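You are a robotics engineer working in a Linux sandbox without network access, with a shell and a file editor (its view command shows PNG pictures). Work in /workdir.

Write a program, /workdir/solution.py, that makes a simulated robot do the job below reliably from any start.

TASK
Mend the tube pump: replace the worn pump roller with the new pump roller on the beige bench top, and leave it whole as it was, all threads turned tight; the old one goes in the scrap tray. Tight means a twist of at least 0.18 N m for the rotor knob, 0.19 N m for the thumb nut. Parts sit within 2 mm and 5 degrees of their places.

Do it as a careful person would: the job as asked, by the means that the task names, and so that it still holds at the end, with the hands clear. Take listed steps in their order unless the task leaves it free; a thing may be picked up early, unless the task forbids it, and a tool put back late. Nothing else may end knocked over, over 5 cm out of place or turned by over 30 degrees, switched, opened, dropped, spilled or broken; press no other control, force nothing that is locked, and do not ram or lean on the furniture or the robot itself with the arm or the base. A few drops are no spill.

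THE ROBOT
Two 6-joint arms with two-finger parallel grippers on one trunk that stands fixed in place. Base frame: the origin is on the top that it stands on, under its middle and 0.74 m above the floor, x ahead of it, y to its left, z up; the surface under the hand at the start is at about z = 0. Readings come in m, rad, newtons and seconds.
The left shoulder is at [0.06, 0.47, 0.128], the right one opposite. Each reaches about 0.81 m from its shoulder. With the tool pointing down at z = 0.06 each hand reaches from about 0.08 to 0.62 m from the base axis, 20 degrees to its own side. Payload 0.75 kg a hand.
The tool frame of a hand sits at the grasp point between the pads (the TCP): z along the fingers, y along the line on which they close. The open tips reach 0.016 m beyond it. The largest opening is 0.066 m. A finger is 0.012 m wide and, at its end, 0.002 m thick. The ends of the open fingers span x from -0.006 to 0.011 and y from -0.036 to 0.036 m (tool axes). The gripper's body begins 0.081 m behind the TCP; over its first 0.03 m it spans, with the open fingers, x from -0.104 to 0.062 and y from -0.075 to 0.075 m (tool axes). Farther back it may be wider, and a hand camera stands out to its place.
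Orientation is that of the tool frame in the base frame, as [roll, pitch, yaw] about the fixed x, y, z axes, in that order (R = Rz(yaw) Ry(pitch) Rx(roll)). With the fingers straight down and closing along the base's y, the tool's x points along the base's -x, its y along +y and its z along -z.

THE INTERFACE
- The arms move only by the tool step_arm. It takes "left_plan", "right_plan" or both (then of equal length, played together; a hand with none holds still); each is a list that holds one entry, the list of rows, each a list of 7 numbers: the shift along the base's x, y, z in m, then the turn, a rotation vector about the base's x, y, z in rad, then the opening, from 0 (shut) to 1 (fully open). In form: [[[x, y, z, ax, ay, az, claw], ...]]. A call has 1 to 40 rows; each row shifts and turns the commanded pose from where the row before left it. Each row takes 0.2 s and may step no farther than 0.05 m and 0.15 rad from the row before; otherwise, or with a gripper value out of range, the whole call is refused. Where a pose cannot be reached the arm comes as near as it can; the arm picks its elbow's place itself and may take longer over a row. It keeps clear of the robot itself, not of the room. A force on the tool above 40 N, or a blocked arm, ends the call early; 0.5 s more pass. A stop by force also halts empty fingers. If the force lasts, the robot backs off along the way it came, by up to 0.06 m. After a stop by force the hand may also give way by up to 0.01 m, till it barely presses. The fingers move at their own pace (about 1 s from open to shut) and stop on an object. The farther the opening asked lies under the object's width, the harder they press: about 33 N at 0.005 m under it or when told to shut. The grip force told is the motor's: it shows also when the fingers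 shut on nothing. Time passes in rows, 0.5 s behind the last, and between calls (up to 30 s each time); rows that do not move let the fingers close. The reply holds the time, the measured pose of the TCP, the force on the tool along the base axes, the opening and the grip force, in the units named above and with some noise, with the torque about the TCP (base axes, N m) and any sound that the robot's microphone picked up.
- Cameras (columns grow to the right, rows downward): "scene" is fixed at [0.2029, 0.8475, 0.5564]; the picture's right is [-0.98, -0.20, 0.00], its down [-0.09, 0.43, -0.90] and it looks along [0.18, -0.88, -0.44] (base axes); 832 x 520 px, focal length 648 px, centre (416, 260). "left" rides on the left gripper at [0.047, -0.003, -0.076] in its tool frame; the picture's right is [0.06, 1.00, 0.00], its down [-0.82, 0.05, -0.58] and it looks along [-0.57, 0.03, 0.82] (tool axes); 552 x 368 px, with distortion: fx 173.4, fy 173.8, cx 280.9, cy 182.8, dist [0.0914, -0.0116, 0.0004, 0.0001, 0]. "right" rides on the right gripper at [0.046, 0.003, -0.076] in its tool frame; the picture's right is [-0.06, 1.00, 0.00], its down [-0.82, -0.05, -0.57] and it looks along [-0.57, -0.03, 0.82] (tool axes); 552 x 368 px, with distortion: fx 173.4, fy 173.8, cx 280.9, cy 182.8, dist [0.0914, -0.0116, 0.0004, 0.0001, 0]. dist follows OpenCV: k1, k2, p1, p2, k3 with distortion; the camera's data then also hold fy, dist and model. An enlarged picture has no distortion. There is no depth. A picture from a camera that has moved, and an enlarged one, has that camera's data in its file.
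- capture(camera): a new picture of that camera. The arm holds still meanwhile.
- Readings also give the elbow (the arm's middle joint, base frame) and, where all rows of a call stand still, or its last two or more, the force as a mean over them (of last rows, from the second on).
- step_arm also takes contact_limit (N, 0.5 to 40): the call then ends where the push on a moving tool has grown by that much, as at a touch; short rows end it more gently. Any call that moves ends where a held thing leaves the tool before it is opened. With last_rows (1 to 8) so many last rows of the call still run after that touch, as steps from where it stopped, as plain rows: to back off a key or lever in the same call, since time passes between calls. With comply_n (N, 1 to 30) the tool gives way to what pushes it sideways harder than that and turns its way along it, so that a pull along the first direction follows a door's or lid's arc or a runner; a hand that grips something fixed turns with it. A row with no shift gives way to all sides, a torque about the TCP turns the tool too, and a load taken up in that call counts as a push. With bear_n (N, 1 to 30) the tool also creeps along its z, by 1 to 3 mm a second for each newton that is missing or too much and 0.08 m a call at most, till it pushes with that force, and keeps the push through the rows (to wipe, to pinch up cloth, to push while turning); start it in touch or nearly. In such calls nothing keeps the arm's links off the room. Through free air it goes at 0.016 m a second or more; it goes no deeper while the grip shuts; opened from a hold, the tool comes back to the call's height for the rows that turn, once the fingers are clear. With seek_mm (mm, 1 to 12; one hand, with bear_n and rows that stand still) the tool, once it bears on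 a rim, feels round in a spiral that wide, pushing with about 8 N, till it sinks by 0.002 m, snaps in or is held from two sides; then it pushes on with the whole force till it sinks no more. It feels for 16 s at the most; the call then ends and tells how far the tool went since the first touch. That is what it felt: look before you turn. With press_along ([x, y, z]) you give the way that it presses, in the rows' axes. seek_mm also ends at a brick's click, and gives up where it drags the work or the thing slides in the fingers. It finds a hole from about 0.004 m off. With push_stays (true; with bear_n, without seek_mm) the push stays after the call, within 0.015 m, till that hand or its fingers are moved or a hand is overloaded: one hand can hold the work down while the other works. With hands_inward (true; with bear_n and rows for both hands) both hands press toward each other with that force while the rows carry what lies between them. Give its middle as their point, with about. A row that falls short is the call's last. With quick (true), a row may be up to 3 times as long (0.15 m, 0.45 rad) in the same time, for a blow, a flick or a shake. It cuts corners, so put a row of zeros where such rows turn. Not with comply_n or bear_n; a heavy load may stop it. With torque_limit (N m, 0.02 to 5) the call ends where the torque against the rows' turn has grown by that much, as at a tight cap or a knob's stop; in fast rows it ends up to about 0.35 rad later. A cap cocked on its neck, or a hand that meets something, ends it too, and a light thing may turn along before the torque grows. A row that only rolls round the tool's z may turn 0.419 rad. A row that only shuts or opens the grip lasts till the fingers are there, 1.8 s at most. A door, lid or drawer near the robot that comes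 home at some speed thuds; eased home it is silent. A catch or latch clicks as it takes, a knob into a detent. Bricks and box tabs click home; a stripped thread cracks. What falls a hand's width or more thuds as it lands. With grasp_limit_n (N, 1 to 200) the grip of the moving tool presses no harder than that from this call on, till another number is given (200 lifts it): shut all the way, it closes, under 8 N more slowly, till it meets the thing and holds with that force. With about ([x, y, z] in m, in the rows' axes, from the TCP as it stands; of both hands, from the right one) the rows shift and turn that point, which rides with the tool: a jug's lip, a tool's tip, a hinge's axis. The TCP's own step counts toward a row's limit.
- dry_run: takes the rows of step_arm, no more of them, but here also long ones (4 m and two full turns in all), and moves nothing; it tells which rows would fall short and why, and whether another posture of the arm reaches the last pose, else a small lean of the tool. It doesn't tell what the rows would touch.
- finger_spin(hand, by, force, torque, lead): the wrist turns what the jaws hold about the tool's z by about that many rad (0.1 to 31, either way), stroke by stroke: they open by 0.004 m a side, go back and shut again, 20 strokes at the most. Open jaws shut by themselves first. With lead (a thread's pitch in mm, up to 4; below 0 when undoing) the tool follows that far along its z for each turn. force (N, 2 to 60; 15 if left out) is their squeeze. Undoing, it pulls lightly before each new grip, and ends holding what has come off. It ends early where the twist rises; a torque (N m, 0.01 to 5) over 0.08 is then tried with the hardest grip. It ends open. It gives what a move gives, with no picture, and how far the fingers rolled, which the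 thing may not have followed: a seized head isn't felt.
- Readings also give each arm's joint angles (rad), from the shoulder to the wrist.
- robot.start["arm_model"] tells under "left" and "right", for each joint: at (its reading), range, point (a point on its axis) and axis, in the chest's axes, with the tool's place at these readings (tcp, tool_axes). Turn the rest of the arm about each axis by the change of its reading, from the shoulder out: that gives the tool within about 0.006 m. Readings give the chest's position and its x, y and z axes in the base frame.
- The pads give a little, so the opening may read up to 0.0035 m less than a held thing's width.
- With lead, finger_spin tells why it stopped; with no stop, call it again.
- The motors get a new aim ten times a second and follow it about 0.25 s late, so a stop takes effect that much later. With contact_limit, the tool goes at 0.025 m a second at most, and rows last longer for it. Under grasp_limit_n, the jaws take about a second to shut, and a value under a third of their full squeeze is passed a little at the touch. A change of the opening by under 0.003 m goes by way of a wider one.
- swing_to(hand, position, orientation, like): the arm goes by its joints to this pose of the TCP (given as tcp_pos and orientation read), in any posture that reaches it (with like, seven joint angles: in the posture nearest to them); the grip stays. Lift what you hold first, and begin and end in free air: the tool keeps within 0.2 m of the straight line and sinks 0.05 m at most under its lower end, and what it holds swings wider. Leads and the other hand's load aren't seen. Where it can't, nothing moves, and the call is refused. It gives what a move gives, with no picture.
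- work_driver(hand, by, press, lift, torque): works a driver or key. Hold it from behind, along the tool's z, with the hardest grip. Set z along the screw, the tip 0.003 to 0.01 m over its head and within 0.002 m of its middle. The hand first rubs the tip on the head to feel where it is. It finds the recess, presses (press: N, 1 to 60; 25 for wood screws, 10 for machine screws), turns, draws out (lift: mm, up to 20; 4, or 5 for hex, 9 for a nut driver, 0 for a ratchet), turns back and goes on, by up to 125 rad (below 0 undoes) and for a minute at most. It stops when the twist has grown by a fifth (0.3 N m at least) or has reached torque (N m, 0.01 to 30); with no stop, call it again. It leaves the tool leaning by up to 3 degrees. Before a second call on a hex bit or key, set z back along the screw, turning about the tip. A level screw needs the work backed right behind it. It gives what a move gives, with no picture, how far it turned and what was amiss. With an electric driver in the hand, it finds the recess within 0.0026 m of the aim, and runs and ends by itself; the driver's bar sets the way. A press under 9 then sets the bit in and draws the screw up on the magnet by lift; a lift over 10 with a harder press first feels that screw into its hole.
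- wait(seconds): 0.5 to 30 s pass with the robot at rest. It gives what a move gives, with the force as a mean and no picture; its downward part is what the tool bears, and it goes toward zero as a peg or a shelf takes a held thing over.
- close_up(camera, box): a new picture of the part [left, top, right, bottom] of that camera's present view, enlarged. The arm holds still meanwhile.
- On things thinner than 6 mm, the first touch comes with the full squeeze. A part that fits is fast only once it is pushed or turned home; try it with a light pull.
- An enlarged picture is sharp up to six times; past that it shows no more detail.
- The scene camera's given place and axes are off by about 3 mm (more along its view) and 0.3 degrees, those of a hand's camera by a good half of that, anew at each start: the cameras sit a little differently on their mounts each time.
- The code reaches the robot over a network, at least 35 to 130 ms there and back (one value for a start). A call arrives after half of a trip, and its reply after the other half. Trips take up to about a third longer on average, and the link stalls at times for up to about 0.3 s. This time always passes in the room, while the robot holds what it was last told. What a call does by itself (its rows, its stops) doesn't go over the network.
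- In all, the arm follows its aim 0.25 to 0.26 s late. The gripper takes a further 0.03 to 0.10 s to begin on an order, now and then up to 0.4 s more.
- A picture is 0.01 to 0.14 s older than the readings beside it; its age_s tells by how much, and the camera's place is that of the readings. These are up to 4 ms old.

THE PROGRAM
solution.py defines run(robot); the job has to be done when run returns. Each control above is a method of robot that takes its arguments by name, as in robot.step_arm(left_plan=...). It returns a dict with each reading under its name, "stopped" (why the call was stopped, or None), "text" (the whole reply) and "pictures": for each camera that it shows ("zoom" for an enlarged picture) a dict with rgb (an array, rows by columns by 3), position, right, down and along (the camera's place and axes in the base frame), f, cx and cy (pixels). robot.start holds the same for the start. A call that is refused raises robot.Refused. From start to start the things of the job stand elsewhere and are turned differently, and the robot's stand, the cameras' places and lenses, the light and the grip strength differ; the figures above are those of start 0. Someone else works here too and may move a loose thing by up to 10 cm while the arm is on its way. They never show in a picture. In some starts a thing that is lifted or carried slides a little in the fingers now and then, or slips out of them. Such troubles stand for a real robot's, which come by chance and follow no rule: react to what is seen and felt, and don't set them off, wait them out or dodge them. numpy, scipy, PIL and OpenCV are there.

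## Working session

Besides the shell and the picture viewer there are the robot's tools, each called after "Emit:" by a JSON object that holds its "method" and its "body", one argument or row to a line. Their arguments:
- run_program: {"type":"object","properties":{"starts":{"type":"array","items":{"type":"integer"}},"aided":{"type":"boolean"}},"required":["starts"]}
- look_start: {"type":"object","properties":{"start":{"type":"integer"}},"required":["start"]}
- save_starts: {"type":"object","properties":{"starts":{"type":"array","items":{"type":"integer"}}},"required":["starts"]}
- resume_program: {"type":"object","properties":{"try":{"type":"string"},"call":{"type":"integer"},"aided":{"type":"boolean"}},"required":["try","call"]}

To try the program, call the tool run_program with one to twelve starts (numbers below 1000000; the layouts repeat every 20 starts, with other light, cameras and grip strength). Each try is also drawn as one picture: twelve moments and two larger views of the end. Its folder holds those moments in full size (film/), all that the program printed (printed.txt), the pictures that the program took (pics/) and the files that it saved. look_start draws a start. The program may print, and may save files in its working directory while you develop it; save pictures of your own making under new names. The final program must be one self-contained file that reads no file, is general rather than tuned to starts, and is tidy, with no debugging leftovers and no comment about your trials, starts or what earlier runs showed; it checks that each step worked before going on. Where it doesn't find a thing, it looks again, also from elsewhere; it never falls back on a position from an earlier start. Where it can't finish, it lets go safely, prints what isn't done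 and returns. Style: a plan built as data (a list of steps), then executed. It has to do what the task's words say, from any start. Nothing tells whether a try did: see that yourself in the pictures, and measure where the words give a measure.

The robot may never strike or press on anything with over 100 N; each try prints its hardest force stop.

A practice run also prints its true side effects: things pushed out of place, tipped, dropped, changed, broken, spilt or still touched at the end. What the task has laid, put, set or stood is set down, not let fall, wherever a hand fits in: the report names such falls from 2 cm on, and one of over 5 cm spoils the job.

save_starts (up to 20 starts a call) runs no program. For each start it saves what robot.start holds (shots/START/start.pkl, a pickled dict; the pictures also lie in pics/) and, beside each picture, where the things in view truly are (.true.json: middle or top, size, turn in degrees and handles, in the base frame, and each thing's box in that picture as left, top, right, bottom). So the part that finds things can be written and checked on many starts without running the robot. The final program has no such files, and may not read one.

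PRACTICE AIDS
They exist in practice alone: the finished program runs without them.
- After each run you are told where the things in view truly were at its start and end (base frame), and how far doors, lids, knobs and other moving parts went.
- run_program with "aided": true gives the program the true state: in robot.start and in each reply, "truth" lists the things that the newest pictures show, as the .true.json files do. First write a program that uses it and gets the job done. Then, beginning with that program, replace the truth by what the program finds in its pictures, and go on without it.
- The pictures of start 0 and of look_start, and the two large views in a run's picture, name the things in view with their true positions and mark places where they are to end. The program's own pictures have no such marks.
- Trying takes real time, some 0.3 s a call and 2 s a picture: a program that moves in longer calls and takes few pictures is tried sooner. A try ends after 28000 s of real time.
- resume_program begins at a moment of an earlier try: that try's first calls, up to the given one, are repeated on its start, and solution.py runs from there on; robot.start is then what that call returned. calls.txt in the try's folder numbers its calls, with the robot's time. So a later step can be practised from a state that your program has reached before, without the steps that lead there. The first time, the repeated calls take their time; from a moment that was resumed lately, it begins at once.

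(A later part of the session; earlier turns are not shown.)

```bash
cd /workdir; sed -n 1,360p dev/p6_job.py
```

```text
# ---------------------------------------------------------------- the job

LOOKOUT = 0.32        # a height above all that stands on the bench
HOME = 0.0028         # a part that rests lower than this above its seat is taken to be on it
TIGHT = 0.33          # the twist to be read, of which the joint's friction takes up to 0.1 N m
AIMS = [(0, 0), (0, 0), (0.001, 0), (-0.001, 0), (0, 0.001), (0, -0.001)]


class Job:
    """What is known of the bench and the parts, and the steps that change it."""

    def __init__(self, robot):
        readings = dict(robot.start)
        self.arms = [Arm(robot, readings, side) for side in ("right", "left")]
        self.pump = self.tray = self.room = self.holder = None
        self.rounds = 0
        front = upright(0, -0.0185, 0.076)
        self.parts = {part.name: part for part in (
            Part("left nut", NUT, upright(-0.05, 0, 0.112)), Part("right nut", NUT, upright(0.05, 0, 0.112)),
            Part("guard", GUARD, upright(0, 0, 0.107)), Part("knob", KNOB, upright(0, 0, 0.112)),
            Part("disc", DISC, upright(0, 0, 0.099)), Part("worn roller", WORN_ROLLER, front),
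            Part("new roller", ROLLER, front, "lost", np.eye(4)))}

    # -- looking round

    def look_round(self):
        """Calibrate both arms, find the pump, the tray and the loose parts, and map the bench."""
        self.rounds += 1
        shots = [(arm, shot) for arm in self.arms for shot in self.survey(arm)]
        found = [(match, fit) for match, fits in (find_pump(arm.develop(shot)) for arm, shot in shots) for fit in fits]
        self.calibrate_at(max(found, key=lambda option: option[0] * option[1].count)[1].pose)
        views = [arm.develop(shot) for arm, shot in shots]
        match, self.tray = max(map(find_tray, views), key=lambda option: option[0])
        if match < 0.5:
            raise Trouble("the scrap tray was not found")
        bare = np.any([bare_bench(view) for view in views], axis=0)
        for part in self.parts.values():
            if part.place in ("bench", "lost"):
                self.find(part, views)
        self.map_bench(bare)

    def survey(self, arm):
        """Shots of the bench from above; each round takes them from other places."""
        self.make_way_for(arm)
        arm.claw = 1.0
        arm.travel(at_height(arm.pose, LOOKOUT), arm.home)
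        if not arm.trued:
            arm.calibrate_mount()
        shots, side = [], (0.24, 0.18, 0.13)[self.rounds % 3]
        for x in (0.38, 0.28, 0.18, 0.08):
            arm.travel(pointing_down((x, arm.sign * side, LOOKOUT)))
            shots.append(arm.shoot())
        arm.calibrate_colours(shots)
        return shots

    def calibrate_at(self, pump):
        """Look at the pump from close by with both arms, for its place and their joint offsets."""
        looks, pump = [], upright(*pump[:2, 3], 0, heading(pump))
        for arm in self.arms[::-1]:
            self.make_way_for(arm)
            for x, y, z, yaw in ((0.07, -0.04, 0.22, 0), (0.06, -0.03, 0.2, 0.4)):
                tool = pointing_down(apply(pump, (-arm.sign * x, y, z)), heading(pump) + np.pi / 2 + arm.sign * yaw)
                arm.travel(at_height(tool, arm.pose[2, 3]), tool)
                view = arm.look(apply(pump, PLATE), 25)
                looks.append((arm, view, sorted(find_pump(view)[1], key=lambda fit: -fit.pose[:, 0] @ pump[:, 0])))
        way_round = np.argmax(np.sum([[fit.count for fit in fits] for *_, fits in looks], axis=0))
        looks = [(arm, view, fits[way_round]) for arm, view, fits in looks]
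        if min(fit.count for *_, fit in looks) < 100:
            raise Trouble("the pump was not found")
        self.pump = calibrate_joints(looks)

    def candidates(self, part, views):
        """Points at which the views show something like the part, those with most sightings first."""
        places = []
        for view in views:
            view.hide(apply(self.pump, PUMP_HULL), 3)
            places += blobs(view, part.kind)
        taken = [(np.zeros(3), 0.07)] + [(arm.shoulder, 0.12) for arm in self.arms]
        taken += [(other.kind.middle(other.pose), 0.02) for other in self.parts.values() if other.place == "bench" and other is not part]
        places = np.reshape([place for place in places if abs(place[1]) < 0.56
                             and all(norm((place - middle)[:2]) > radius for middle, radius in taken)], (-1, 3))
        found = []
        while len(places):
            near = norm(places[:, None] - places, axis=-1) < 0.025
            group = near[np.argmax(near.sum(1) - 10 * norm(places[:, :2] - part.pose[:2, 3], axis=1))]
            found.append(np.median(places[group], axis=0))
            places = places[~group]
        return found

    def find(self, part, views):
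        """Look closely, from above, at each place where the part may be; last of all, at its seat."""
        last, places = part.pose, self.candidates(part, views)[:3]
        if last[:2, 3].any():
            places.append(last[:3, 3])
        for place in places:
            arm = min(self.arms, key=lambda arm: norm((place - arm.shoulder)[:2]))
            way = (place - arm.shoulder)[:2]
            self.make_way_for(arm)
            arm.travel(at_height(arm.pose, LOOKOUT), pointing_down((*place[:2] - way / 4, LOOKOUT), np.arctan2(way[1], way[0])))
            if self.sight(arm, part, upright(*place[:2], self.ground(place), heading(last)), 0.03):
                return
        part.place = "lost"
        if norm(between(last, self.pump @ part.seat)[0][:2]) < 0.06:
            part.place, part.proud = "seat", part.kind.stroke * part.kind.threaded
            _, arm, grip = self.best_grip(part)
            self.hover(arm, self.pose_of(part) @ grip)
            self.is_home(arm, part)

    def views_of(self, place):
        """Enlarged views of a place from several sides, their cameras set right by the pump."""
        views = []
        for aside in ((0.02, 0.12), (-0.06, 0.05), (-0.06, -0.05), (0.02, -0.12)):
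            spot = place[:2] + aside
            arm = min(self.arms, key=lambda arm: norm(spot - arm.shoulder[:2]))
            self.make_way_for(arm)
            arm.claw = 1.0
            arm.travel(at_height(arm.pose, LOOKOUT), pointing_down((*spot, LOOKOUT)))
            fit = fit_pump(arm.look(apply(self.pump, PLATE), 25), self.pump)
            views.append(arm.look(place + block((-0.11, -0.11, -0.04), (0.11, 0.11, 0.04))))
            if fit.count > 70:
                views[-1].camera = self.pump @ inv(fit.pose) @ views[-1].camera
        return views

    def sight(self, arm, part, guess, margin):
        """Whether the part stands or lies about where it is guessed; if so, its pose is noted."""
        kind, view = part.kind, arm.look(part.kind.bounds(guess, margin))
        fits = [kind.fit_resting(view, guess)]
        if fits[0].share < 0.85:
            fits += [kind.fit_resting(view, pose) for place in self.candidates(part, [copy.deepcopy(view)])[:2]
                     for pose in kind.guesses(view, place, self.ground(place), heading(guess))]
        fit = max(fits, key=lambda fit: fit.share + 0.05 * (fit is fits[0]) + 0.05 * (tilt(fit.pose) < FALLEN))
        if fit.share > 0.55:
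            part.place, part.pose = "bench", fit.pose
        return fit.share > 0.55

    def in_tray(self, point):
        return outside(point, self.tray, TRAY_HALF) < 0

    def ground(self, point):
        return TRAY_FLOOR * self.in_tray(point)

    def map_bench(self, bare):
        """For each cell of the bench, the distance to the nearest thing that is not part of the job."""
        free = cv2.morphologyEx(bare.astype(np.uint8), cv2.MORPH_OPEN, np.ones((3, 3)))
        for pose, half, radius, _ in self.obstacles():
            free |= outside(CELLS, pose, half) < radius + 0.016
        free |= self.in_tray(CELLS)
        self.room = CELL * (cv2.distanceTransform(free, cv2.DIST_L2, 5) - cv2.distanceTransform(1 - free, cv2.DIST_L2, 5))

    def room_at(self, points):
        return sample(self.room, (points[:, 1::-1] - CELLS[0, 0, ::-1]) / CELL)

    def pose_of(self, part):
        if part.place == "seat":
            return shifted(self.pump @ part.seat, UP * np.clip(part.proud, 0, part.kind.stroke))
        return part.pose

    def obstacles(self, ignore=None):
        """The things of the job as upright prisms: pose, half sides, radius of the corners, top."""
        prisms = [(self.pump @ frame((x, y, 0)), half, radius, top) for x, y, half, radius, top in PUMP_PRISMS]
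        for axis, side in ((0, -1), (0, 1), (1, -1), (1, 1)):
            wall = np.eye(2)[axis] * TRAY_HALF
            prisms.append((self.tray @ upright(*side * wall), TRAY_HALF - wall, 0.002, TRAY_RIM))
        for part in self.parts.values():
            if part is not ignore and part.fallen:
                prisms.append((frame(part.kind.middle(part.pose)), (0, 0), part.kind.height / 2, part.kind.height))
            elif part is not ignore and part.place in ("seat", "bench"):
                pose = self.pose_of(part)
                prisms += [(pose, (x, y), radius, pose[2, 3] + top) for x, y, radius, top in part.kind.prisms]
        return prisms

    def refit_pump(self, arm):
        view = arm.look(apply(self.pump, PLATE))
        if self.holder and self.holder[1].kind is not GUARD:
            view.hide(self.holder[1].kind.bounds(view.tool @ self.holder[1].pose))
        fit = fit_pump(view, self.pump)
        if fit.count < 70:
            raise Trouble("the pump is not where it was")
        self.pump = fit.pose
        return view

    def refit_held(self, arm, part):
        """See whether the part has moved in the fingers."""
        self.check_grip(arm, part)
        view = arm.look(part.kind.bounds(arm.pose @ part.pose, 0.006))
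        fit = part.kind.fit_held(view, view.tool @ part.pose)
        if fit.share > 0.35:
            part.pose = inv(view.tool) @ fit.pose

    def check_grip(self, arm, part):
        if not -0.006 < arm.gap - part.kind.width < 0.002:
            raise Trouble(f"the {part.name} is not between the fingers")

    def clutter_at(self, arm, part, spot, is_ground):
        """The cells round a spot that don't look like its ground, as seen past the held part."""
        view = arm.look(part.kind.bounds(spot, 0.03))
        view.hide(part.kind.bounds(view.tool @ part.pose, 0.003))
        colours, seen = from_above(view, self.ground(spot[:2, 3]))
        return CELLS[seen & ~is_ground(colours) & (norm(CELLS - spot[:2, 3], axis=-1) < part.kind.radius + 0.016)]

    def is_home(self, arm, part):
        """Whether the part is seen where it is thought to be on the pump; if it is not seen at all, it counts as lost."""
        view, kind = self.refit_pump(arm), part.kind
        fit = Fit([view], kind.edges, self.pose_of(part), [0.002, 0.002, 0.004, 0.01, 0.01, 0], (8, 5, 3, 2))
        shift = between(self.pose_of(part), fit.pose)[0]
        if fit.share < 0.25:
            part.place, part.pose = "lost", self.pump @ part.seat
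        elif norm(shift) > 0.004:
            part.proud += shift[2]
        return fit.share >= 0.25 and norm(shift) <= 0.004

    # -- choosing and going

    def strain(self, arm, tool, part, lift, margin):
        """How awkward a pose of the hand is: near things, leant, or at the end of the arm's reach."""
        stretch = arm.stretch(shifted(tool, UP * lift))
        if stretch > REACH + (0.02 if part.kind.threaded and tool[2, 3] > 0.1 else 0.002) or tool[2, 2] > -0.5:
            return np.inf
        joints = arm.solve(arm.within_reach(tool) if stretch > REACH else tool)
        if joints is None or joints[2] > 2.47 or joints[4] < 0.5 or abs(joints[5]) > FULL_STROKE:
            return np.inf
        hand = hand_points(part.kind.width + part.kind.play)
        points, forearm = apply(tool, hand), np.linspace(arm.shoulder, apply(tool, (0, 0, -WRIST)), 30)
        gaps = [np.min(np.maximum(outside(points, pose, half) - radius, points[:, 2] - top))
                for pose, half, radius, top in self.obstacles(part)]
        gaps.append(np.min(np.where(hand[:, 2] > -0.03, 0.01 + 5 * points[:, 2], 2 * points[:, 2] - 0.015)))
        gaps.append(min(norm(points[:, :2], axis=1).min() - 0.05, norm(forearm[:, :2], axis=1).min() - 0.09))
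        clash = (min(*gaps, 0) / 0.003) ** 2
        gaps.append(np.min(self.room_at(points) + np.maximum(points[:, 2] - 0.03, 0) / 3))
        crowding = np.sum(np.maximum(1 - np.array(gaps) / margin, 0) ** 2)
        tried = sum(norm(shift) < 0.05 and norm(turn) < 0.5 for shift, turn in (between(tool, end) for end in arm.dead_ends))
        wrist = 6 * min(1 + tool[2, 2], 0.1) + 3 * max(0.9 - joints[4], 0) ** 2 + 0.01 * joints[5] ** 2
        return clash + crowding + 2 * tried + wrist + 0.2 * stretch + 0.6 * (max(stretch - 0.55, 0) / 0.05) ** 2

    def strains(self, arm, part, pose, grips):
        """The strain of each grip on the part at this pose. On the pump, the camera is best at the front."""
        tools = [pose @ grip for grip in grips]
        if pose[2, 3] < 0.05:
            return np.array([self.strain(arm, tool, part, 0.01, 0.02) for tool in tools])
        lift = part.kind.stroke + 0.005 - (pose[2, 3] - part.seat[2, 3])
        return np.array([self.strain(arm, tool, part, lift, 0.005)
                         + 0.15 * (1 - np.sin(facing(tool) - heading(self.pump))) for tool in tools])

    def best_grip(self, part, goal=None):
        """The strain, the arm and the grip that suit the part where it is and where it is to go."""
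        leans = (0,) if part.kind.threaded else (0, 0.25, -0.25)
        if part.fallen:
            leans = np.outer((1, -1), tilt(part.pose) - np.array([0, 0.3, 0.45, 0.6, 0.7, 0.77, 0.84])).ravel()
        options = []
        for arm in self.arms:
            for lean in leans:
                grips = [part.kind.grip(yaw, lean) for yaw in YAWS]
                strains = self.strains(arm, part, self.pose_of(part), grips)
                if part.fallen:
                    rest = next(self.free_places(arm, part)) @ part.kind.rest(inv(grips[0]))
                    strains += self.turned_strains(arm, part, rest, grips[0]).min() + 2.5 * tilt(rest)
                elif goal is not None:
                    there = self.strains(arm, part, goal, grips)
                    strains += there if part.kind.period else there.min()
                options.append((strains.min(), arm, grips[strains.argmin()]))
        return min(options, key=lambda option: option[0])

    def turned_strains(self, arm, part, pose, grip):
        """The strain of a grip on the part at this pose, for each of its turns about the vertical."""
        return self.strains(arm, part, pose, [inv(pose) @ swivelled(pose, yaw) @ grip for yaw in YAWS])

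    def easiest_turn(self, arm, part, goal):
        """The goal of a held part, turned as suits the hand best, and the strain of that.

        Where it is to lie, there must also be room for the leaning hand that then stands it up.
        """
        strains = self.turned_strains(arm, part, goal, inv(part.pose))
        if tilt(goal) > FALLEN:
            tool = pointing_down(apply(goal, UP * part.kind.hold) + UP * 0.015, np.arctan2(goal[1, 2], goal[0, 2]), -0.7)
            strains += np.min([self.turned_strains(one, part, goal, inv(goal) @ tool) for one in self.arms], axis=0)
        return swivelled(goal, YAWS[strains.argmin()]), strains.min()

    def free_places(self, arm, part, shared=False):
        """The best places on free bench near the pump for this arm or, if shared, for both.

        The way from the part's seat had better not lead over other things.
        """
        cells = CELLS[::2, ::2].reshape(-1, 2)
        room = np.min([self.room_at(cells)] + [outside(cells, pose, half) - radius for pose, half, radius, _ in self.obstacles()], axis=0)
        room = np.min([room, norm(cells, axis=1) - 0.1, outside(cells, self.tray, TRAY_HALF), 0.48 - abs(cells[:, 1])], axis=0)
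        out = np.max([norm(cells - one.shoulder[:2], axis=1) for one in (self.arms if shared else [arm])], axis=0)
        way = np.linspace((self.pump @ part.seat)[:2, 3], cells, 12)
        beside = [outside(way, self.tray, TRAY_HALF)] + [norm(way - other.pose[:2, 3], axis=-1) - other.kind.radius
                                                         for other in self.parts.values() if other.place == "bench" and other is not part]
        merit = np.minimum(room - part.kind.radius, 0.06) - 0.15 * norm(cells - self.pump[:2, 3], axis=1)
        merit -= 0.6 * np.clip(part.kind.radius + 0.01 - np.min(beside, axis=(0, 1)), 0, 0.04)
        merit -= np.maximum(out - 0.53, 0) * 5 if shared else 0.3 * np.maximum(abs(out - 0.34) - 0.08, 0)
        for _ in range(8):
            cell = cells[merit.argmax()]
            yield upright(*cell)
            merit[norm(cells - cell, axis=1) < 0.04] = -1

    def parking_spot(self, arm, part, shared):
        """A pose on free bench that the arm can bring the held part to."""
        options = []
        for place in self.free_places(arm, part, shared):
            options.append(self.easiest_turn(arm, part, place @ part.kind.rest(part.pose)))
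            if options[-1][1] < 1.5:
                break
        spot, strain = min(options, key=lambda option: option[1])
        if strain > 8:
            raise Trouble(f"there is no room for the {part.name}")
        return spot

    def make_way_for(self, arm):
        for other in self.arms:
            if other is not arm and norm(between(other.pose, other.home)[0]) > 0.04:
                other.travel(at_height(other.pose, LOOKOUT), other.home)

    def hover(self, arm, tool):
        """Go up, across and to rest above a pose, with the fingers and their load clear of the pump."""
        self.make_way_for(arm)
        here, hang = arm.pose, norm(self.holder[1].pose[:3, 3]) if self.holder else 0
        level = max(top for *_, top in self.obstacles()) + max(hang, 0.016) + 0.02
        room = self.room_at(np.linspace(here[:3, 3], tool[:3, 3], 20)).min() - 0.12 * (max(here[2, 2], tool[2, 2]) > -0.9)
        crossing = np.clip(0.28 - 3 * room, level, LOOKOUT)
        arm.travel(at_height(here, max(crossing, here[2, 3])), at_height(tool, crossing), at_height(tool, level))
        arm.anchor()

    # -- handling

    def home_in(self, arm, part, grip):
        """Sight a loose part, then again from just above it, until it is seen to stay where it is.

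        The leaning hand that comes for a fallen part sees it only from close by.
        """
        for attempt in range(int(part.fallen), 5):
            before = part.pose
            if attempt:
                arm.travel(shifted(before @ grip, UP * (part.kind.height - part.kind.hold + 0.03)))
            if not self.sight(arm, part, before, 0.012):
                break
            shift, turn = between(before, part.pose)
            if norm(shift) > 0.02 or norm(turn) > FALLEN:
                raise Moved()
            if attempt and norm(shift) < 0.003:
                return
        raise Trouble(f"the {part.name} is not where it was")

    def true_up(self, arm, part):
        """Correct the camera's place on the hand, so that a part on the pump is seen to stand still as the wrist rolls."""
        turns, places = [], []
        for wound in (-2.1, 0, 2.1):
            arm.roll_to(wound)
            turns.append(self.refit_pump(arm).tool[:2, :2])
            places.append(apply(self.pose_of(part), UP * part.kind.hold)[:2])
        error = np.linalg.lstsq(np.vstack(turns - np.mean(turns, 0)), np.ravel(places - np.mean(places, 0)), rcond=None)[0]
        if norm(error) < 0.004:
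            arm.mount, arm.trued = shifted(arm.mount, (*-error, 0)), True

    def approach(self, part, goal=None):
        """Bring the open fingers round the part. Returns the arm and the pose at which it grips."""
        kind, on_pump = part.kind, part.place == "seat"
        strain, arm, grip = self.best_grip(part, goal) if part.place != "lost" else (np.inf, None, None)
```

```bash
cd /workdir; sed -n 360,700p dev/p6_job.py
```

```text
        strain, arm, grip = self.best_grip(part, goal) if part.place != "lost" else (np.inf, None, None)
        if strain > 20:
            raise Trouble(f"the {part.name} was not found within reach")
        self.make_way_for(arm)
        arm.claw = min(1.0, (kind.width + (kind.play if on_pump else 0.02)) / WIDEST)
        self.hover(arm, self.pose_of(part) @ grip)
        if on_pump and kind.threaded and not arm.trued:
            self.true_up(arm, part)
            arm.travel(at_height(self.pose_of(part) @ grip, arm.pose[2, 3]))
        if on_pump:
            self.refit_pump(arm)
        else:
            self.home_in(arm, part, grip)
        tool = self.pose_of(part) @ grip
        above = shifted(tool, UP * (kind.height - kind.hold + 0.02 - kind.pad[2]))
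        arm.travel(above)
        arm.settle(above, kind.pad, 0.002, 0.005)
        arm.travel(shifted(tool, UP * 0.003), pace=0.01)
        return arm, tool

    def close_on(self, arm, part, force):
        arm.set_gap(0, grasp_limit_n=force)
        self.check_grip(arm, part)

    def centre(self, arm, part, slack, slack_z):
        """Bring the open fingers back to the middle of a threaded part."""
        pose = self.pose_of(part)
        tool = pose @ part.kind.grip(facing(inv(pose) @ arm.pose))
        if norm(between(arm.pose, tool)[0][:2]) > 0.012 or not arm.settle(tool, part.kind.pad, slack, slack_z, tries=9):
            raise Trouble(f"the hand has strayed from the {part.name}")

    def regrip(self, arm, part, wound, force):
        """Let go of a threaded part, see whether the pump has moved, wind the wrist and take hold again."""
        if arm.gap < part.kind.width + part.kind.play / 2:
            arm.set_gap(part.kind.width + part.kind.play)
            self.refit_pump(arm)
        self.centre(arm, part, 0.002, 0.006)
        arm.roll_to(wound)
        self.centre(arm, part, 0.0009, 0.004)
        self.close_on(arm, part, force)

    def turn(self, arm, part, angle, **options):
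        """Turn the gripped part on its thread. False if that was cut short."""
        start = arm.wound
        through = arm.roll(angle, rise=-angle * PITCH / (2 * np.pi), **options)
        part.proud -= (arm.wound - start) * PITCH / (2 * np.pi)
        return through

    def comes_up(self, arm):
        """Whether a light pull lifts what the hand holds; if not, the pull is taken back."""
        start, pulled = arm.pose[2, 3], 0.0
        while pulled < 0.024 and arm.force[2] > -6:
            arm.nudge(UP * 0.002)
            pulled += 0.002
            if arm.pose[2, 3] > start + 0.003:
                return True
        arm.nudge(-UP * min(pulled, 0.006))
        return False

    def unscrew(self, arm, part):
        """Turn the part off its thread stroke by stroke; a light pull tells when it is free."""
        for _ in range(12):
            self.regrip(arm, part, FULL_STROKE, 11 if part.proud > PITCH / 2 else 25)
            self.turn(arm, part, -FULL_STROKE - arm.wound)
            held = inv(arm.pose) @ self.pose_of(part)
            if part.proud > part.kind.stroke - 2 * PITCH and self.comes_up(arm):
                return held
        raise Trouble(f"the {part.name} does not come off")

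    def pick(self, part, goal=None):
        """Take the part from its seat or from the bench. Returns the arm that holds it."""
        arm, tool = self.approach(part, goal)
        if part.place == "seat" and part.kind.threaded:
            held = self.unscrew(arm, part)
            self.close_on(arm, part, 25)
        else:
            arm.settle(tool, part.kind.pad, slack_z=0.0022, slack_yaw=0.02)
            self.close_on(arm, part, 25)
            held = inv(arm.pose) @ self.pose_of(part)
        part.place, part.pose = "hand", shifted(held, (0, -apply(held, (0, 0, part.kind.hold))[1], 0))
        self.holder = (arm, part)
        arm.travel(shifted(arm.pose, UP * (part.kind.stroke + 0.014)), pace=0.006)
        self.refit_held(arm, part)
        return arm

    def stand_up(self, part):
        """Take a fallen part with a leaning hand, and set it down on its foot or at least nearer to upright."""
        if part.kind.two_ended:
            lying, strain = part.pose, self.best_grip(part)[0]
            part.pose = lying @ frame(UP * part.kind.height, (0, np.pi, 0))
            if self.best_grip(part)[0] > strain:
                part.pose = lying
        self.park(self.pick(part), part)

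    def fetch(self, part, goal):
        """Pick the part, upright, for a goal; where one arm can't do both, by way of a spot that both arms reach."""
        for _ in range(9):
            with contextlib.suppress(Moved):
                if part.fallen:
                    self.stand_up(part)
                elif part.place != "lost" and self.best_grip(part, goal)[0] > 12:
                    self.park(self.pick(part), part, shared=True)
                else:
                    return self.pick(part, goal)
        raise Trouble(f"the {part.name} does not stay on its foot")

    def lower(self, arm, part, goal, entry=np.inf):
        """Step down until the held part rests on something, steering it above `entry`. Returns its height above the goal."""
        foot, owed, free = part.pose[:3, 3], 0.0, 1.0
        for _ in range(40):
            self.check_grip(arm, part)
            now = arm.pose @ part.pose
            height = now[2, 3] - goal[2, 3]
            if arm.force[2] > free + 4.5 and owed > 0.001 or owed > 0.018 or height < -0.008:
                break
            if owed < 0.001:
                free = np.clip(arm.force[2], 1.0, free + 1)
            step = 0.004 if 0.008 < height < entry - 0.003 else 0.002
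            if height < entry:
                arm.nudge(-UP * step)
            else:
                arm.nudge(*arm.correction_step(shifted(goal, UP * (height - step)) @ inv(part.pose), foot))
            owed = max(0.0, owed + step + (arm.pose @ part.pose)[2, 3] - now[2, 3])
        return height

    def let_go(self, arm, part, place):
        self.holder = None
        part.place, part.pose = place, arm.pose @ part.pose
        part.proud *= part.kind.threaded
        if arm.force[2] > 4:
            arm.nudge(UP * 0.004)
        arm.set_gap(part.kind.width + (part.kind.play if place == "seat" else 0.02))
        self.withdraw(arm, part)

    def withdraw(self, arm, part):
        arm.travel(shifted(arm.pose, UP * (part.kind.height - part.kind.hold + 0.04)), pace=0.01)

    def set_down(self, arm, part, spot):
        arm.travel(shifted(spot, UP * 0.04) @ inv(part.pose))
        self.refit_held(arm, part)
        above = shifted(spot, UP * 0.01) @ inv(part.pose)
        arm.travel(above, pace=0.012)
        arm.settle(above, part.pose[:3, 3], 0.002, 0.005)
        self.lower(arm, part, spot)
        self.let_go(arm, part, "bench")
        shift, turn = between(spot, part.pose)
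        if not self.sight(arm, part, shifted(swivelled(spot, turn[2]), shift * (1, 1, 0)), 0.012):
            part.place = "lost"
            raise Trouble(f"the {part.name} does not stand where it was set down")

    def park(self, arm, part, shared=False):
        """Set the held part down on the bench, at a spot that is seen to be free."""
        for _ in range(4):
            spot = self.parking_spot(arm, part, shared)
            self.hover(arm, spot @ inv(part.pose))
            clutter = self.clutter_at(arm, part, spot, is_beige)
            if len(clutter) < 8:
                return self.set_down(arm, part, spot)
            self.room = np.minimum(self.room, norm(CELLS - clutter.mean(0), axis=-1) - 0.02).astype(np.float32)
        raise Trouble(f"there is no free spot for the {part.name}")

    def touch_down(self, arm, part, goal):
        """Lower the held part on to its pins, anew if it lands off its mark. Returns its height above the goal."""
        stroke = part.kind.stroke
        for attempt in range(3):
            arm.settle(shifted(goal, UP * (stroke + 0.005)) @ inv(part.pose), part.pose[:3, 3], 0.0004, 0.003, 0.015)
            height = self.lower(arm, part, goal, stroke)
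            if attempt == 2 or height < stroke - 0.003 or norm(between(arm.pose @ part.pose, goal)[0][:2]) < 0.0013:
                break
            arm.rise(0.007)
        if not part.kind.threaded and HOME < height < stroke - 0.003:
            arm.rock()
            height = self.lower(arm, part, goal)
        return height

    def insert(self, arm, part):
        """Put the held part on its pins, or turn it on to its thread; after a miss, aim a little aside."""
        kind = part.kind
        seat = part.seat if kind.period else inv(self.pump) @ self.easiest_turn(arm, part, self.pump @ part.seat)[0]
        self.hover(arm, self.pump @ seat @ inv(part.pose))
        for aim in AIMS:
            if kind.threaded:
                arm.roll_to(-FULL_STROKE)
                seat = part.seat @ upright(0, 0, 0, heading(inv(self.pump) @ arm.pose @ part.pose))
            self.refit_pump(arm)
            self.refit_held(arm, part)
            arm.settle(shifted(self.pump @ seat, UP * (kind.stroke + 0.012)) @ inv(part.pose), part.pose[:3, 3], 0.002, 0.005)
            self.refit_pump(arm)
            self.refit_held(arm, part)
            if kind.threaded and np.pi - tilt(part.pose) > 0.12:
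                raise Trouble(f"the {part.name} sits askew in the fingers")
            height = self.touch_down(arm, part, self.pump @ upright(*aim) @ seat)
            if kind.threaded:
                part.proud = kind.stroke
                self.close_on(arm, part, 11)
                self.turn(arm, part, FULL_STROKE - arm.wound)
            if not self.comes_up(arm) if kind.threaded else height < HOME:
                return
            arm.rise(kind.stroke + 0.018 - height)
        raise Trouble(f"the {part.name} does not go on")

    def nip_up(self, arm, part):
        """Turn a part that has met its seat on in small steps. False if the twist does not come."""
        self.regrip(arm, part, 0.0, 33)
        twists = [0.0, 0.0]
        for _ in range(24):
            self.turn(arm, part, 0.05)
            twists.append(arm.twist)
            if np.mean(twists[-3:]) > TIGHT:
                return True
        return False

    def free_hands(self):
        """After a trouble: let go of what is fast, and set down what is still held."""
        held, self.holder = self.holder, None
        if held:
            arm, part = held
            if arm.gap < part.kind.width - 0.006:
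                part.place, part.pose = "lost", upright(*arm.pose[:2, 3], 0, heading(arm.pose @ part.pose))
                part.dropped = True
            elif self.comes_up(arm):
                self.holder = held
                self.park(arm, part)
            else:
                self.let_go(arm, part, "seat")
        for arm in self.arms:
            if arm.claw == 0:
                arm.set_gap(max(arm.gap + 0.013, 0.029))
            arm.travel(at_height(arm.pose, LOOKOUT), pace=0.015)

    # -- the steps of the plan

    def take_off(self, name):
        part = self.parts[name]
        if part.place != "bench":
            self.park(self.pick(part), part)

    def scrap(self, name):
        part, floor = self.parts[name], shifted(self.tray, UP * TRAY_FLOOR)
        if part.dropped or part.place != "bench" or not self.in_tray(part.pose[:2, 3]):
            part.dropped = False
            arm = self.fetch(part, floor)
            spot = self.easiest_turn(arm, part, floor)[0]
            self.hover(arm, spot @ inv(part.pose))
            if len(self.clutter_at(arm, part, spot, is_red)) > 12:
                raise Trouble("the scrap tray is not where it was")
            self.set_down(arm, part, spot)

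    def put_on(self, name):
        part = self.parts[name]
        arm = self.fetch(part, self.pump @ part.seat)
        self.insert(arm, part)
        self.let_go(arm, part, "seat")
        if not self.is_home(arm, part):
            raise Trouble(f"the {part.name} is not in its place")

    def tighten(self, name):
        part = self.parts[name]
        if part.place != "seat":
            self.put_on(name)
        arm, _ = self.approach(part)
        for _ in range(12):
            self.regrip(arm, part, -FULL_STROKE, 11)
            pace = 0.41 if part.proud > 2.2 * PITCH else 0.2
            if not self.turn(arm, part, FULL_STROKE - arm.wound, pace=pace, torque_limit=0.09) and self.nip_up(arm, part):
                arm.set_gap(part.kind.width + part.kind.play)
                self.withdraw(arm, part)
                part.proud = 0.0
                if self.is_home(arm, part):
                    return
                break
        raise Trouble(f"the {part.name} does not get tight on its seat")

    def stand_clear(self):
        for arm in self.arms:
            arm.travel(at_height(arm.pose, LOOKOUT), arm.home)


# ---------------------------------------------------------------- the plan

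PLAN = [
    ("look_round",),
    ("take_off", "left nut"),
    ("take_off", "right nut"),
    ("take_off", "guard"),
    ("take_off", "knob"),
    ("take_off", "disc"),
    ("scrap", "worn roller"),
    ("put_on", "new roller"),
    ("put_on", "disc"),
    ("put_on", "knob"),
    ("tighten", "knob"),
    ("put_on", "guard"),
    ("put_on", "left nut"),
    ("tighten", "left nut"),
    ("put_on", "right nut"),
    ("tighten", "right nut"),
    ("stand_clear",),
]
TRIES = 6


def succeeds(robot, *actions):
    """Carry out these actions; False, with a word on why, at the first that does not work."""
    try:
        for action, *arguments in actions:
            action(*arguments)
    except (Trouble, robot.Refused) as trouble:
        print(f"Trouble: {trouble}")
        return False
    return True


def execute(robot, job, plan):
    """Carry out each step; after a trouble, free the hands, look round anew and try the step again."""
    for index, (verb, *names) in enumerate(plan):
        step = (getattr(job, verb), *names)
        again = [(job.free_hands,), step] if verb == "look_round" else [(job.free_hands,), (job.look_round,), step]
        if not (succeeds(robot, step) or any(succeeds(robot, *again) for _ in range(TRIES - 1))):
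            succeeds(robot, (job.free_hands,), (job.stand_clear,))
            print("Not done:", "; ".join(" ".join(left).replace("_", " ") for left in plan[index:]))
            return
    print("The pump is mended.")


def run(robot):
    execute(robot, Job(robot), PLAN)
```

```bash
cd /workdir; cat tmp/b3.py | head -60; echo ------; cat dev/x7.py dev/x8.py; echo -----; cat dev/lib.py; echo ----; cat dev/hook.py dev/x3.py dev/build.sh
```

```text
exec(open('/workdir/dev/lib.py').read())
import re
HAZE=np.array([49.,58,58])
def mk(w,lo,hi,gain=1):
    def hazy(inner, outer):
        haze = inner - 0.56 * outer
        glow = np.clip(haze @ HAZE / (HAZE @ HAZE), lo, hi)[...,None]
        return gain*(norm(inner - outer, axis=-1) - w * norm(haze - glow * HAZE, axis=-1))
    return hazy
h=mk(1.5,.6,1.3)
rules=[tinted,mk(1,.6,1.3),h,mk(2,.6,1.3),mk(1.5,.6,1.3,1.5),lambda a,b:np.maximum(tinted(a,b),h(a,b))]
res={}
for run in sorted(glob.glob('runs/026_start*')):
    V=load_views(run); T=open(run+'/trace.txt').read().split('\n')
    for k,l in enumerate(T):
        m=re.match(r'\s+v(\d+) (fit_held|fit_resting|is_home) ',l)
        if not m: continue
        i=int(m[1]); 
        if (run,i) in res: continue
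        name=next((mm_[1] for l2 in T[k:] for mm_ in [re.search(r'\] \w+\((?:left |right )?(left nut|right nut|worn roller|new roller|disc|guard|knob)\)',l2)] if mm_),None)
        if name!='guard': continue
        fits=[f for f in V[i].fits if f[0]==m[2]]
        p=fits[-1][2] if m[2]!='fit_resting' else fits[0][2]
        F=[Fit([V[i]],silhouette(r,GUARD_PLATE,holes=GUARD_HOLES),p,[0.003, 0.003, 0.002, 0.03, 0.03, 0.03],(12,6,3,2)) for r in rules]
        if m[2]=='fit_resting' and F[0].share<.6: continue
        res[run,i]=('high' if p[2,3]>.09 else 'low',m[2],[f.share for f in F],[norm(between(F[0].pose,f.pose)[0][:2])*1000 for f in F])
from collections import defaultdict
G=defaultdict(list)
for k,(n,w,s,d) in res.items(): G[n,w].append((s,d))
for k,v in G.items():
    s=np.array([a for a,b in v]); d=np.array([b for a,b in v]); print(k,len(v),'mean',s.mean(0).round(2),'min',s.min(0).round(2),'dxy mean',d.mean(0).round(2),'max',d.max(0).round(2))
------

# practice only: let parts go over the pump, to see how they land
RNG=np.random.default_rng()
ORDER=['left nut','right nut','guard','knob','disc','worn roller','new roller']
DROPS=dict(first=None,done=set(),count=0)
def _truth(s,part):
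    tr=[t for t in ROBOT[0].truth or [] if t['name']==TRUE[part.name]]
    return [(mm(apply(inv(s.pump),t['centre'])),t['tilt'],round(t['yaw']-np.degrees(heading(s.pump)))) for t in tr]
_hover=Job.hover
def _dropping_hover(s,arm,tool):
    part=s.holder[1] if s.holder else None
    if DROPS['first'] is None: DROPS['first']=FIRST(s)
    if part is not None and (DROPS['count'] or part.name==DROPS['first']) and DROPS['count']<MOST:
        here=arm.pose; leaving=norm(here[:2,3]-s.pump[:2,3])<.06 and here[2,3]>.09; coming=norm(tool[:2,3]-s.pump[:2,3])<.06 and tool[2,3]>.08
        if leaving!=coming and (part.name,leaving) not in DROPS['done']:
            DROPS['done'].add((part.name,leaving)); DROPS['count']+=1
            z=max(top for *_,top in s.obstacles())+max(norm(part.pose[:3,3]),.016)+.02
            way=(tool-here)[:2,3]; way/=norm(way); d=RNG.uniform(*RANGE)
            at=here[:2,3]+way*d if leaving else tool[:2,3]-way*d
            start=at_height(here if leaving else tool,z); start[:2,3]=at-way*.02
            arm.travel(at_height(here,z),start)
            arm.claw=.9; arm.nudge((*(way*.03),0),pace=.015); arm.set_gap(0)
            print('DROP',part.name,'leaving' if leaving else 'coming','at',mm(apply(inv(s.pump),arm.pose[:3,3])))
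            DROPS['last']=part
            raise Trouble('staged drop of the '+part.name)
    return _hover(s,arm,tool)
Job.hover=_dropping_hover
_cal=Job.calibrate_at
def _cal2(s,pump):
    _cal(s,pump)
    if DROPS.get('last'):
        part=DROPS.pop('last'); print('LANDED',part.name,_truth(s,part),'views',len(VIEWS)); state(f"landed{DROPS['count']}",s,ROBOT[0])
Job.calibrate_at=_cal2
_fh=Job.free_hands
def _fh2(s):
    _fh(s)
    if DROPS.get('last'): state(f"dropped{DROPS['count']}",s,ROBOT[0])
Job.free_hands=_fh2
CAP[:]=[2000,9000]
def summary():
    L=open('trace.txt').read().split('\n'); builtins.print('calls',ROBOT[0].n,'t',round(ROBOT[0].t),*[l[:60] for l in L if l.startswith(('Trouble','Not done','The pump'))][:10],sep=' | ')
_vo=Job.views_of
def _vo2(s,place):
    n=len(VIEWS); vs=_vo(s,place)
    for k,v in enumerate(vs): VIEWS[n+2*k+1]['camera']=v.camera; VIEWS[n+2*k+1]['search']=(place,s.pump.copy(),[(p.name,p.place,s.pose_of(p)) for p in s.parts.values()])
    return vs
Job.views_of=_vo2
RANGE=(0.01,.1); MOST=9; TRIES=2
def FIRST(s): return RNG.choice(['guard','guard','knob','knob','disc','disc','disc','worn roller']).item()
_find=Job.find
def _find2(s,part,views):
    _find(s,part,views)
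    if part.place!='bench':
        tr=[t for t in ROBOT[0].truth or [] if t['name']==TRUE[part.name]]; s.views_of(apply(s.pump,(0,0,.11))); print('SEARCHED',part.name,'views',len(VIEWS))
        tr+=[t for t in ROBOT[0].truth or [] if t['name']==TRUE[part.name]]
        for t in tr[-1:]:
            if t['centre'][2]<.06: s.views_of(np.r_[t['centre'][:2],.02]); print('SEARCHED',part.name,'views',len(VIEWS))
Job.find=_find2
-----
import glob
for f in sorted(glob.glob('/workdir/dev/p[0-9]_*.py'))+['/workdir/dev/hook.py']: exec(compile(open(f).read(),f,'exec'))
----

# ======== dev only ========
import pickle, os, time
np.set_printoptions(suppress=True, linewidth=200, precision=4)
CAP=[1500,8000]
class Spy:
    def __init__(s, robot, n=0): s._r=robot; s.start=robot.start; s.Refused=robot.Refused; s.n=n; s.log=[]; s.truth=robot.start.get('truth'); s.t0=time.time()
    def __getattr__(s, name):
        def f(**k):
            if s.n>CAP[0] or time.time()-s.t0>CAP[1]: raise RuntimeError('dev cap')
            t0=time.time(); r=getattr(s._r,name)(**k); s.n+=1; r['wall']=time.time()-t0; s.t=r.get('t',getattr(s,'__dict__').get('t',0))
            if r.get('truth'): s.truth=r['truth']
            if name=='step_arm' and (extra(r) or r['stopped']): print('   !',s.n,r['stopped'],extra(r))
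            s.log.append((s.n,name,k,{a:b for a,b in r.items() if a!='pictures'})); return r
        return f
def mm(v): return np.round(np.array(v)*1000,1).tolist()
def dg(v): return np.round(np.degrees(v),1).tolist()
def show(T): return f'{mm(T[:3,3])} tilt {dg(T[:2,2])} yaw {dg(heading(T))}'
def extra(r): return ' | '.join(l for l in r['text'].split('\n') if not l.startswith(('left_','right_','left joints allow','right joints allow','chest','t:','stops so far')))
def state(name,obj,robot):
    G=globals()
    class P(pickle.Pickler):
        def persistent_id(s,o):
            if o is robot: return 'robot'
            if isinstance(o,Kind): return next(k for k in G if G[k] is o)
            n=getattr(o,'__name__',None)
            if isinstance(n,str) and G.get(n) is o and getattr(o,'__module__','')==__name__: return n
    P(open(f'state_{name}.pkl','wb')).dump((robot.n,obj)); print('STATE',name,'call',robot.n)
def restore(path,robot):
    G=globals()
    class U(pickle.Unpickler):
        def persistent_load(s,i): return robot if i=='robot' else G[i]
    robot.n,obj=U(open(path,'rb')).load(); return obj
VIEWS=[]; FITS=[]
_shoot=Arm.shoot
def _spy_shoot(self,*a,**k):
    shot=_shoot(self,*a,**k); v=self.develop(shot); shot[0]['index']=len(VIEWS)
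    VIEWS.append(dict(side=self.side,camera=v.camera,tool=v.tool,read_pose=v.read_pose,joints=v.joints,gap=self.gap,gains=self.gains.copy(),f=v.focal,centre=v.centre,n=self.robot.n,truth=self.robot.truth,mount=self.mount,offsets=self.offsets.copy(),pic={a:b for a,b in shot[0].items() if a!='rgb'}))
    return shot
Arm.shoot=_spy_shoot
def overlay(v,source,pose,colour,im=None):
    if im is None: im=cv2.resize(np.clip(v.rgb,0,255).astype(np.uint8),None,fx=2,fy=2,interpolation=cv2.INTER_CUBIC)
    for pts,n,r in source(v,pose):
        for p in (v.project(pts) if len(pts) else []): cv2.circle(im,(int(p[0]*2+1),int(p[1]*2+1)),1,colour,-1)
    return im
def load_views(run):
    import glob
    out=[]
    for d,f in zip(pickle.load(open(run+'/views.pkl','rb')),sorted(glob.glob(run+'/pics/*_zoom.png'),key=lambda f:int(os.path.basename(f).split('_')[0]))):
        v=View(dict(rgb=cv2.imread(f)[...,::-1],f=d['f'],cx=d['centre'][0]+.5,cy=d['centre'][1]+.5),d['camera'],d['gains'])
        for k in d:
            if k not in('centre',): setattr(v,k,d[k])
        for side in (-1,1): v.hide(apply(v.tool,(np.vstack([FINGER_TIP,FINGER_BACK])+(0,d['gap']/2,0))*(1,side,1)))
        v.file=f; v.shot=(dict(d.get('pic',{}),rgb=cv2.imread(f)[...,::-1]),d['joints'],d['gap']); out.append(v)
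    return out
def montage(ims,path,cols=3,scale=1):
    ims=[cv2.resize(np.clip(i,0,255).astype(np.uint8),None,fx=scale,fy=scale,interpolation=cv2.INTER_AREA) for i in ims]
    ims+= [ims[0]*0]*(-len(ims)%cols); cv2.imwrite(path,np.vstack([np.hstack(ims[i:i+cols]) for i in range(0,len(ims),cols)])[...,::-1])
TRUE={'left nut':'thumb nut','right nut':'thumb nut','guard':'pump guard','knob':'rotor knob','disc':'rotor disc','worn roller':'worn pump roller','new roller':'pump roller'}
ROBOT=[None]; DEPTH=[0]
def brief(x):
    if isinstance(x,Part): return x.name
    if isinstance(x,Arm): return x.side
    if isinstance(x,np.ndarray): return show(x) if x.shape==(4,4) else str(x)
    if isinstance(x,np.floating): return f'{x:.4f}'
    if isinstance(x,tuple): return ' '.join(brief(i) for i in x)
    if isinstance(x,list): return '..'
    if isinstance(x,float): return f'{x:.4f}'
    return str(x)
def trace(cls,name):
    f=getattr(cls,name)
    def g(self,*a,**k):
        r=ROBOT[0]; n=r.n if r else 0; out='?'
        try:
            out=f(self,*a,**k); return out
        except Exception as e: out=f'RAISED {type(e).__name__} {e}'; raise
        finally:
            arm=self if isinstance(self,Arm) else next((x for x in a if isinstance(x,Arm)),None)
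            if r: print(f'[{n}-{r.n} t{r.__dict__.get("t",0):.0f}] {name}({" ".join(brief(x) for x in a if isinstance(x,(Part,Arm,str)))})',brief(out) if out is not None else '',*([f'F{arm.force.round(0).tolist()} gap {arm.gap*1000:.1f}'] if arm else []))
    setattr(cls,name,g)
_fit=Fit.__init__
def _spy_fit(self,views,source,pose,*a,**k):
    _fit(self,views,source,pose,*a,**k)
    import sys; who=sys._getframe(1).f_code.co_name
    if ROBOT[0] and who not in('find_pump','<listcomp>','<genexpr>') and VIEWS:
        d=inv(pose)@self.pose; i=len(VIEWS)-1; VIEWS[-1].setdefault('fits',[]).append((who,pose,self.pose))
        print(f'      v{i} {who} {self.share:.2f}/{self.count} moved {mm(d[:3,3]+d[:3,2]*.11*(who=="fit_pump")-UP*.11*(who=="fit_pump"))} {dg(between(np.eye(4),d)[1])}')
Fit.__init__=_spy_fit

import builtins,traceback
def dev_run(robot,body):
    robot=Spy(robot); ROBOT[0]=robot; out=open('trace.txt','w',buffering=1)
    globals()['print']=lambda *a,**k: builtins.print(*a,**k,file=out)
    try: body(robot)
    except Exception: t=traceback.format_exc(); out.write(t); builtins.print(t[-400:])
    finally: pickle.dump(robot.log,open('log.pkl','wb')); pickle.dump(VIEWS,open('views.pkl','wb'))
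for n in 'look_round find sight best_grip parking_spot comes_up unscrew lower touch_down pick set_down insert nip_up is_home stand_up free_hands true_up'.split(): trace(Job,n)
for n in ('anchor','rock'): trace(Arm,n) if n=='rock' else None
_turn=Job.turn
def _t(s,arm,part,angle,**k):
    r=_turn(s,arm,part,angle,**k); P=inv(s.pump@part.seat)@arm.pose
    print(f'    turn {arm.side} {angle:.2f} {r} turns {part.proud*1000:.2f} twist {arm.twist:.2f} at {mm(P[:3,3]-UP*part.kind.hold)} F{arm.force.round(0).tolist()} gap {arm.gap*1000:.1f}'); return r
Job.turn=_t
_tu=Job.true_up
def _u(s,arm,part):
    m=arm.mount; _tu(s,arm,part); print('      mount moved',mm((arm.mount-m)[:3,3]))
Job.true_up=_u
_cl=Job.clutter_at
def _c(s,*a):
    r=_cl(s,*a); print('      clutter',len(r)); return r
Job.clutter_at=_c
def _wrap(verb):
    f=getattr(Job,verb)
    def g(s,*a):
        print('=====',verb,*a); r=f(s,*a); state(verb+'_'+'_'.join(a).replace(' ','_'),s,ROBOT[0]); return r
    setattr(Job,verb,g)
for v in 'look_round take_off scrap put_on tighten'.split(): _wrap(v)
_run=run
def summary():
    L=open('trace.txt').read().split('\n'); builtins.print('calls',ROBOT[0].n,'t',round(ROBOT[0].t),*[l[:110] for l in L if l.startswith(('Trouble','Not done','The pump'))][:8],sep=' | ')
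def body(robot):
    RESUME
def run(robot): dev_run(robot,body); summary()
# usage: build.sh [statefile stepindex]
cd /workdir; cat dev/p[0-9]_*.py dev/hook.py dev/x3.py > solution.py
if [ -n "$1" ]; then R="execute(robot,restore('$1',robot),PLAN[$2:$3])"; else R="_run(robot)"; fi
python3 - "$R" <<'P'
import sys,ast
s=open('/workdir/solution.py').read().replace('    RESUME','    '+sys.argv[1]); ast.parse(s); open('/workdir/solution.py','w').write(s)
P
date
```

```bash
cd /workdir; cat tmp/b1.py; grep -h "LANDED\|SEARCHED" runs/028_start*/trace.txt | cut -c1-220; nproc; free -g | head -2
```

```text
import sys,re
exec(open('/workdir/dev/lib.py').read())
ims=[]
for run in sorted(glob.glob(sys.argv[1])):
    T=open(run+'/trace.txt').read(); L=re.findall(r'SEARCHED (.*?) views (\d+)',T)
    if not L: continue
    V=load_views(run); n=int(L[-1][1])
    for k in (7,1):
        im=np.ascontiguousarray(np.clip(V[n-k].rgb,0,255).astype(np.uint8)); cv2.putText(im,run[-3:]+' '+L[-1][0],(5,25),0,.8,(255,255,0),2); ims.append(im)
montage(ims,'tmp/a.png',4,.65)
LANDED knob [([-259.1, 68.7, 11.0], 45, 43)] views 66
LANDED disc [([-2.5, 11.8, 111.0], 54, -4)] views 86
SEARCHED disc views 102
LANDED disc [([0.7, 4.0, 105.0], 0, 0)] views 73
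SEARCHED disc views 89
LANDED worn roller [([-13.3, -31.4, 81.0], 90, 41)] views 109
SEARCHED worn roller views 127
LANDED worn roller [([34.5, 0.6, 97.0], 0, 6)] views 78
SEARCHED worn roller views 95
LANDED disc [([-8.5, -102.4, 7.0], 0, 7)] views 73
LANDED worn roller [([43.4, 19.0, 83.0], 0, -3)] views 93
SEARCHED worn roller views 110
LANDED knob [([282.2, -301.6, 14.0], 90, 200)] views 66
SEARCHED knob views 82
SEARCHED knob views 90
LANDED guard [([-58.5, -2.9, 105.0], 49, -12)] views 57
SEARCHED guard views 69
LANDED guard [([-64.3, -1.9, 105.0], 49, 4)] views 57
SEARCHED guard views 68
LANDED disc [([-63.1, 29.3, 79.0], 0, 31)] views 71
SEARCHED disc views 87
LANDED knob [([-92.3, 68.1, 11.0], 48, 222)] views 66
LANDED disc [([1.8, -5.0, 105.0], 0, -1)] views 86
SEARCHED disc views 101
LANDED worn roller [([84.4, -29.4, 9.0], 90, 27)] views 122
LANDED guard [([46.0, 100.5, 41.0], 47, -2)] views 57
SEARCHED guard views 70
SEARCHED guard views 78
LANDED knob [([-116.2, -102.0, 10.0], 180, -32)] views 68
SEARCHED knob views 83
SEARCHED knob views 91
LANDED worn roller [([85.9, 19.3, 11.0], 0, 210)] views 78
LANDED new roller [([-240.6, -95.9, 9.0], 90, 106), ([18.0, 9.3, 87.0], 0, -1), ([-14.0, 9.7, 87.0], 0, -1)] views 107
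2
               total        used        free      shared  buff/cache   available
Mem:               3           0           3           0           0           3
```

```bash
cd /workdir; python3 tmp/b1.py 'runs/028_start*'; for r in runs/028_start*; do echo $r $(grep -h "SEARCHED" $r/trace.txt | tr '\n' ' '); done
```

```text
runs/028_start220 SEARCHED disc views 102
runs/028_start221 SEARCHED disc views 89 SEARCHED worn roller views 127
runs/028_start222 SEARCHED worn roller views 95
runs/028_start223 SEARCHED worn roller views 110
runs/028_start225 SEARCHED knob views 82 SEARCHED knob views 90
runs/028_start226 SEARCHED guard views 69
runs/028_start229 SEARCHED guard views 68
runs/028_start232 SEARCHED disc views 87
runs/028_start234 SEARCHED disc views 101
runs/028_start236 SEARCHED guard views 70 SEARCHED guard views 78
runs/028_start238 SEARCHED knob views 83 SEARCHED knob views 91
runs/028_start239
```

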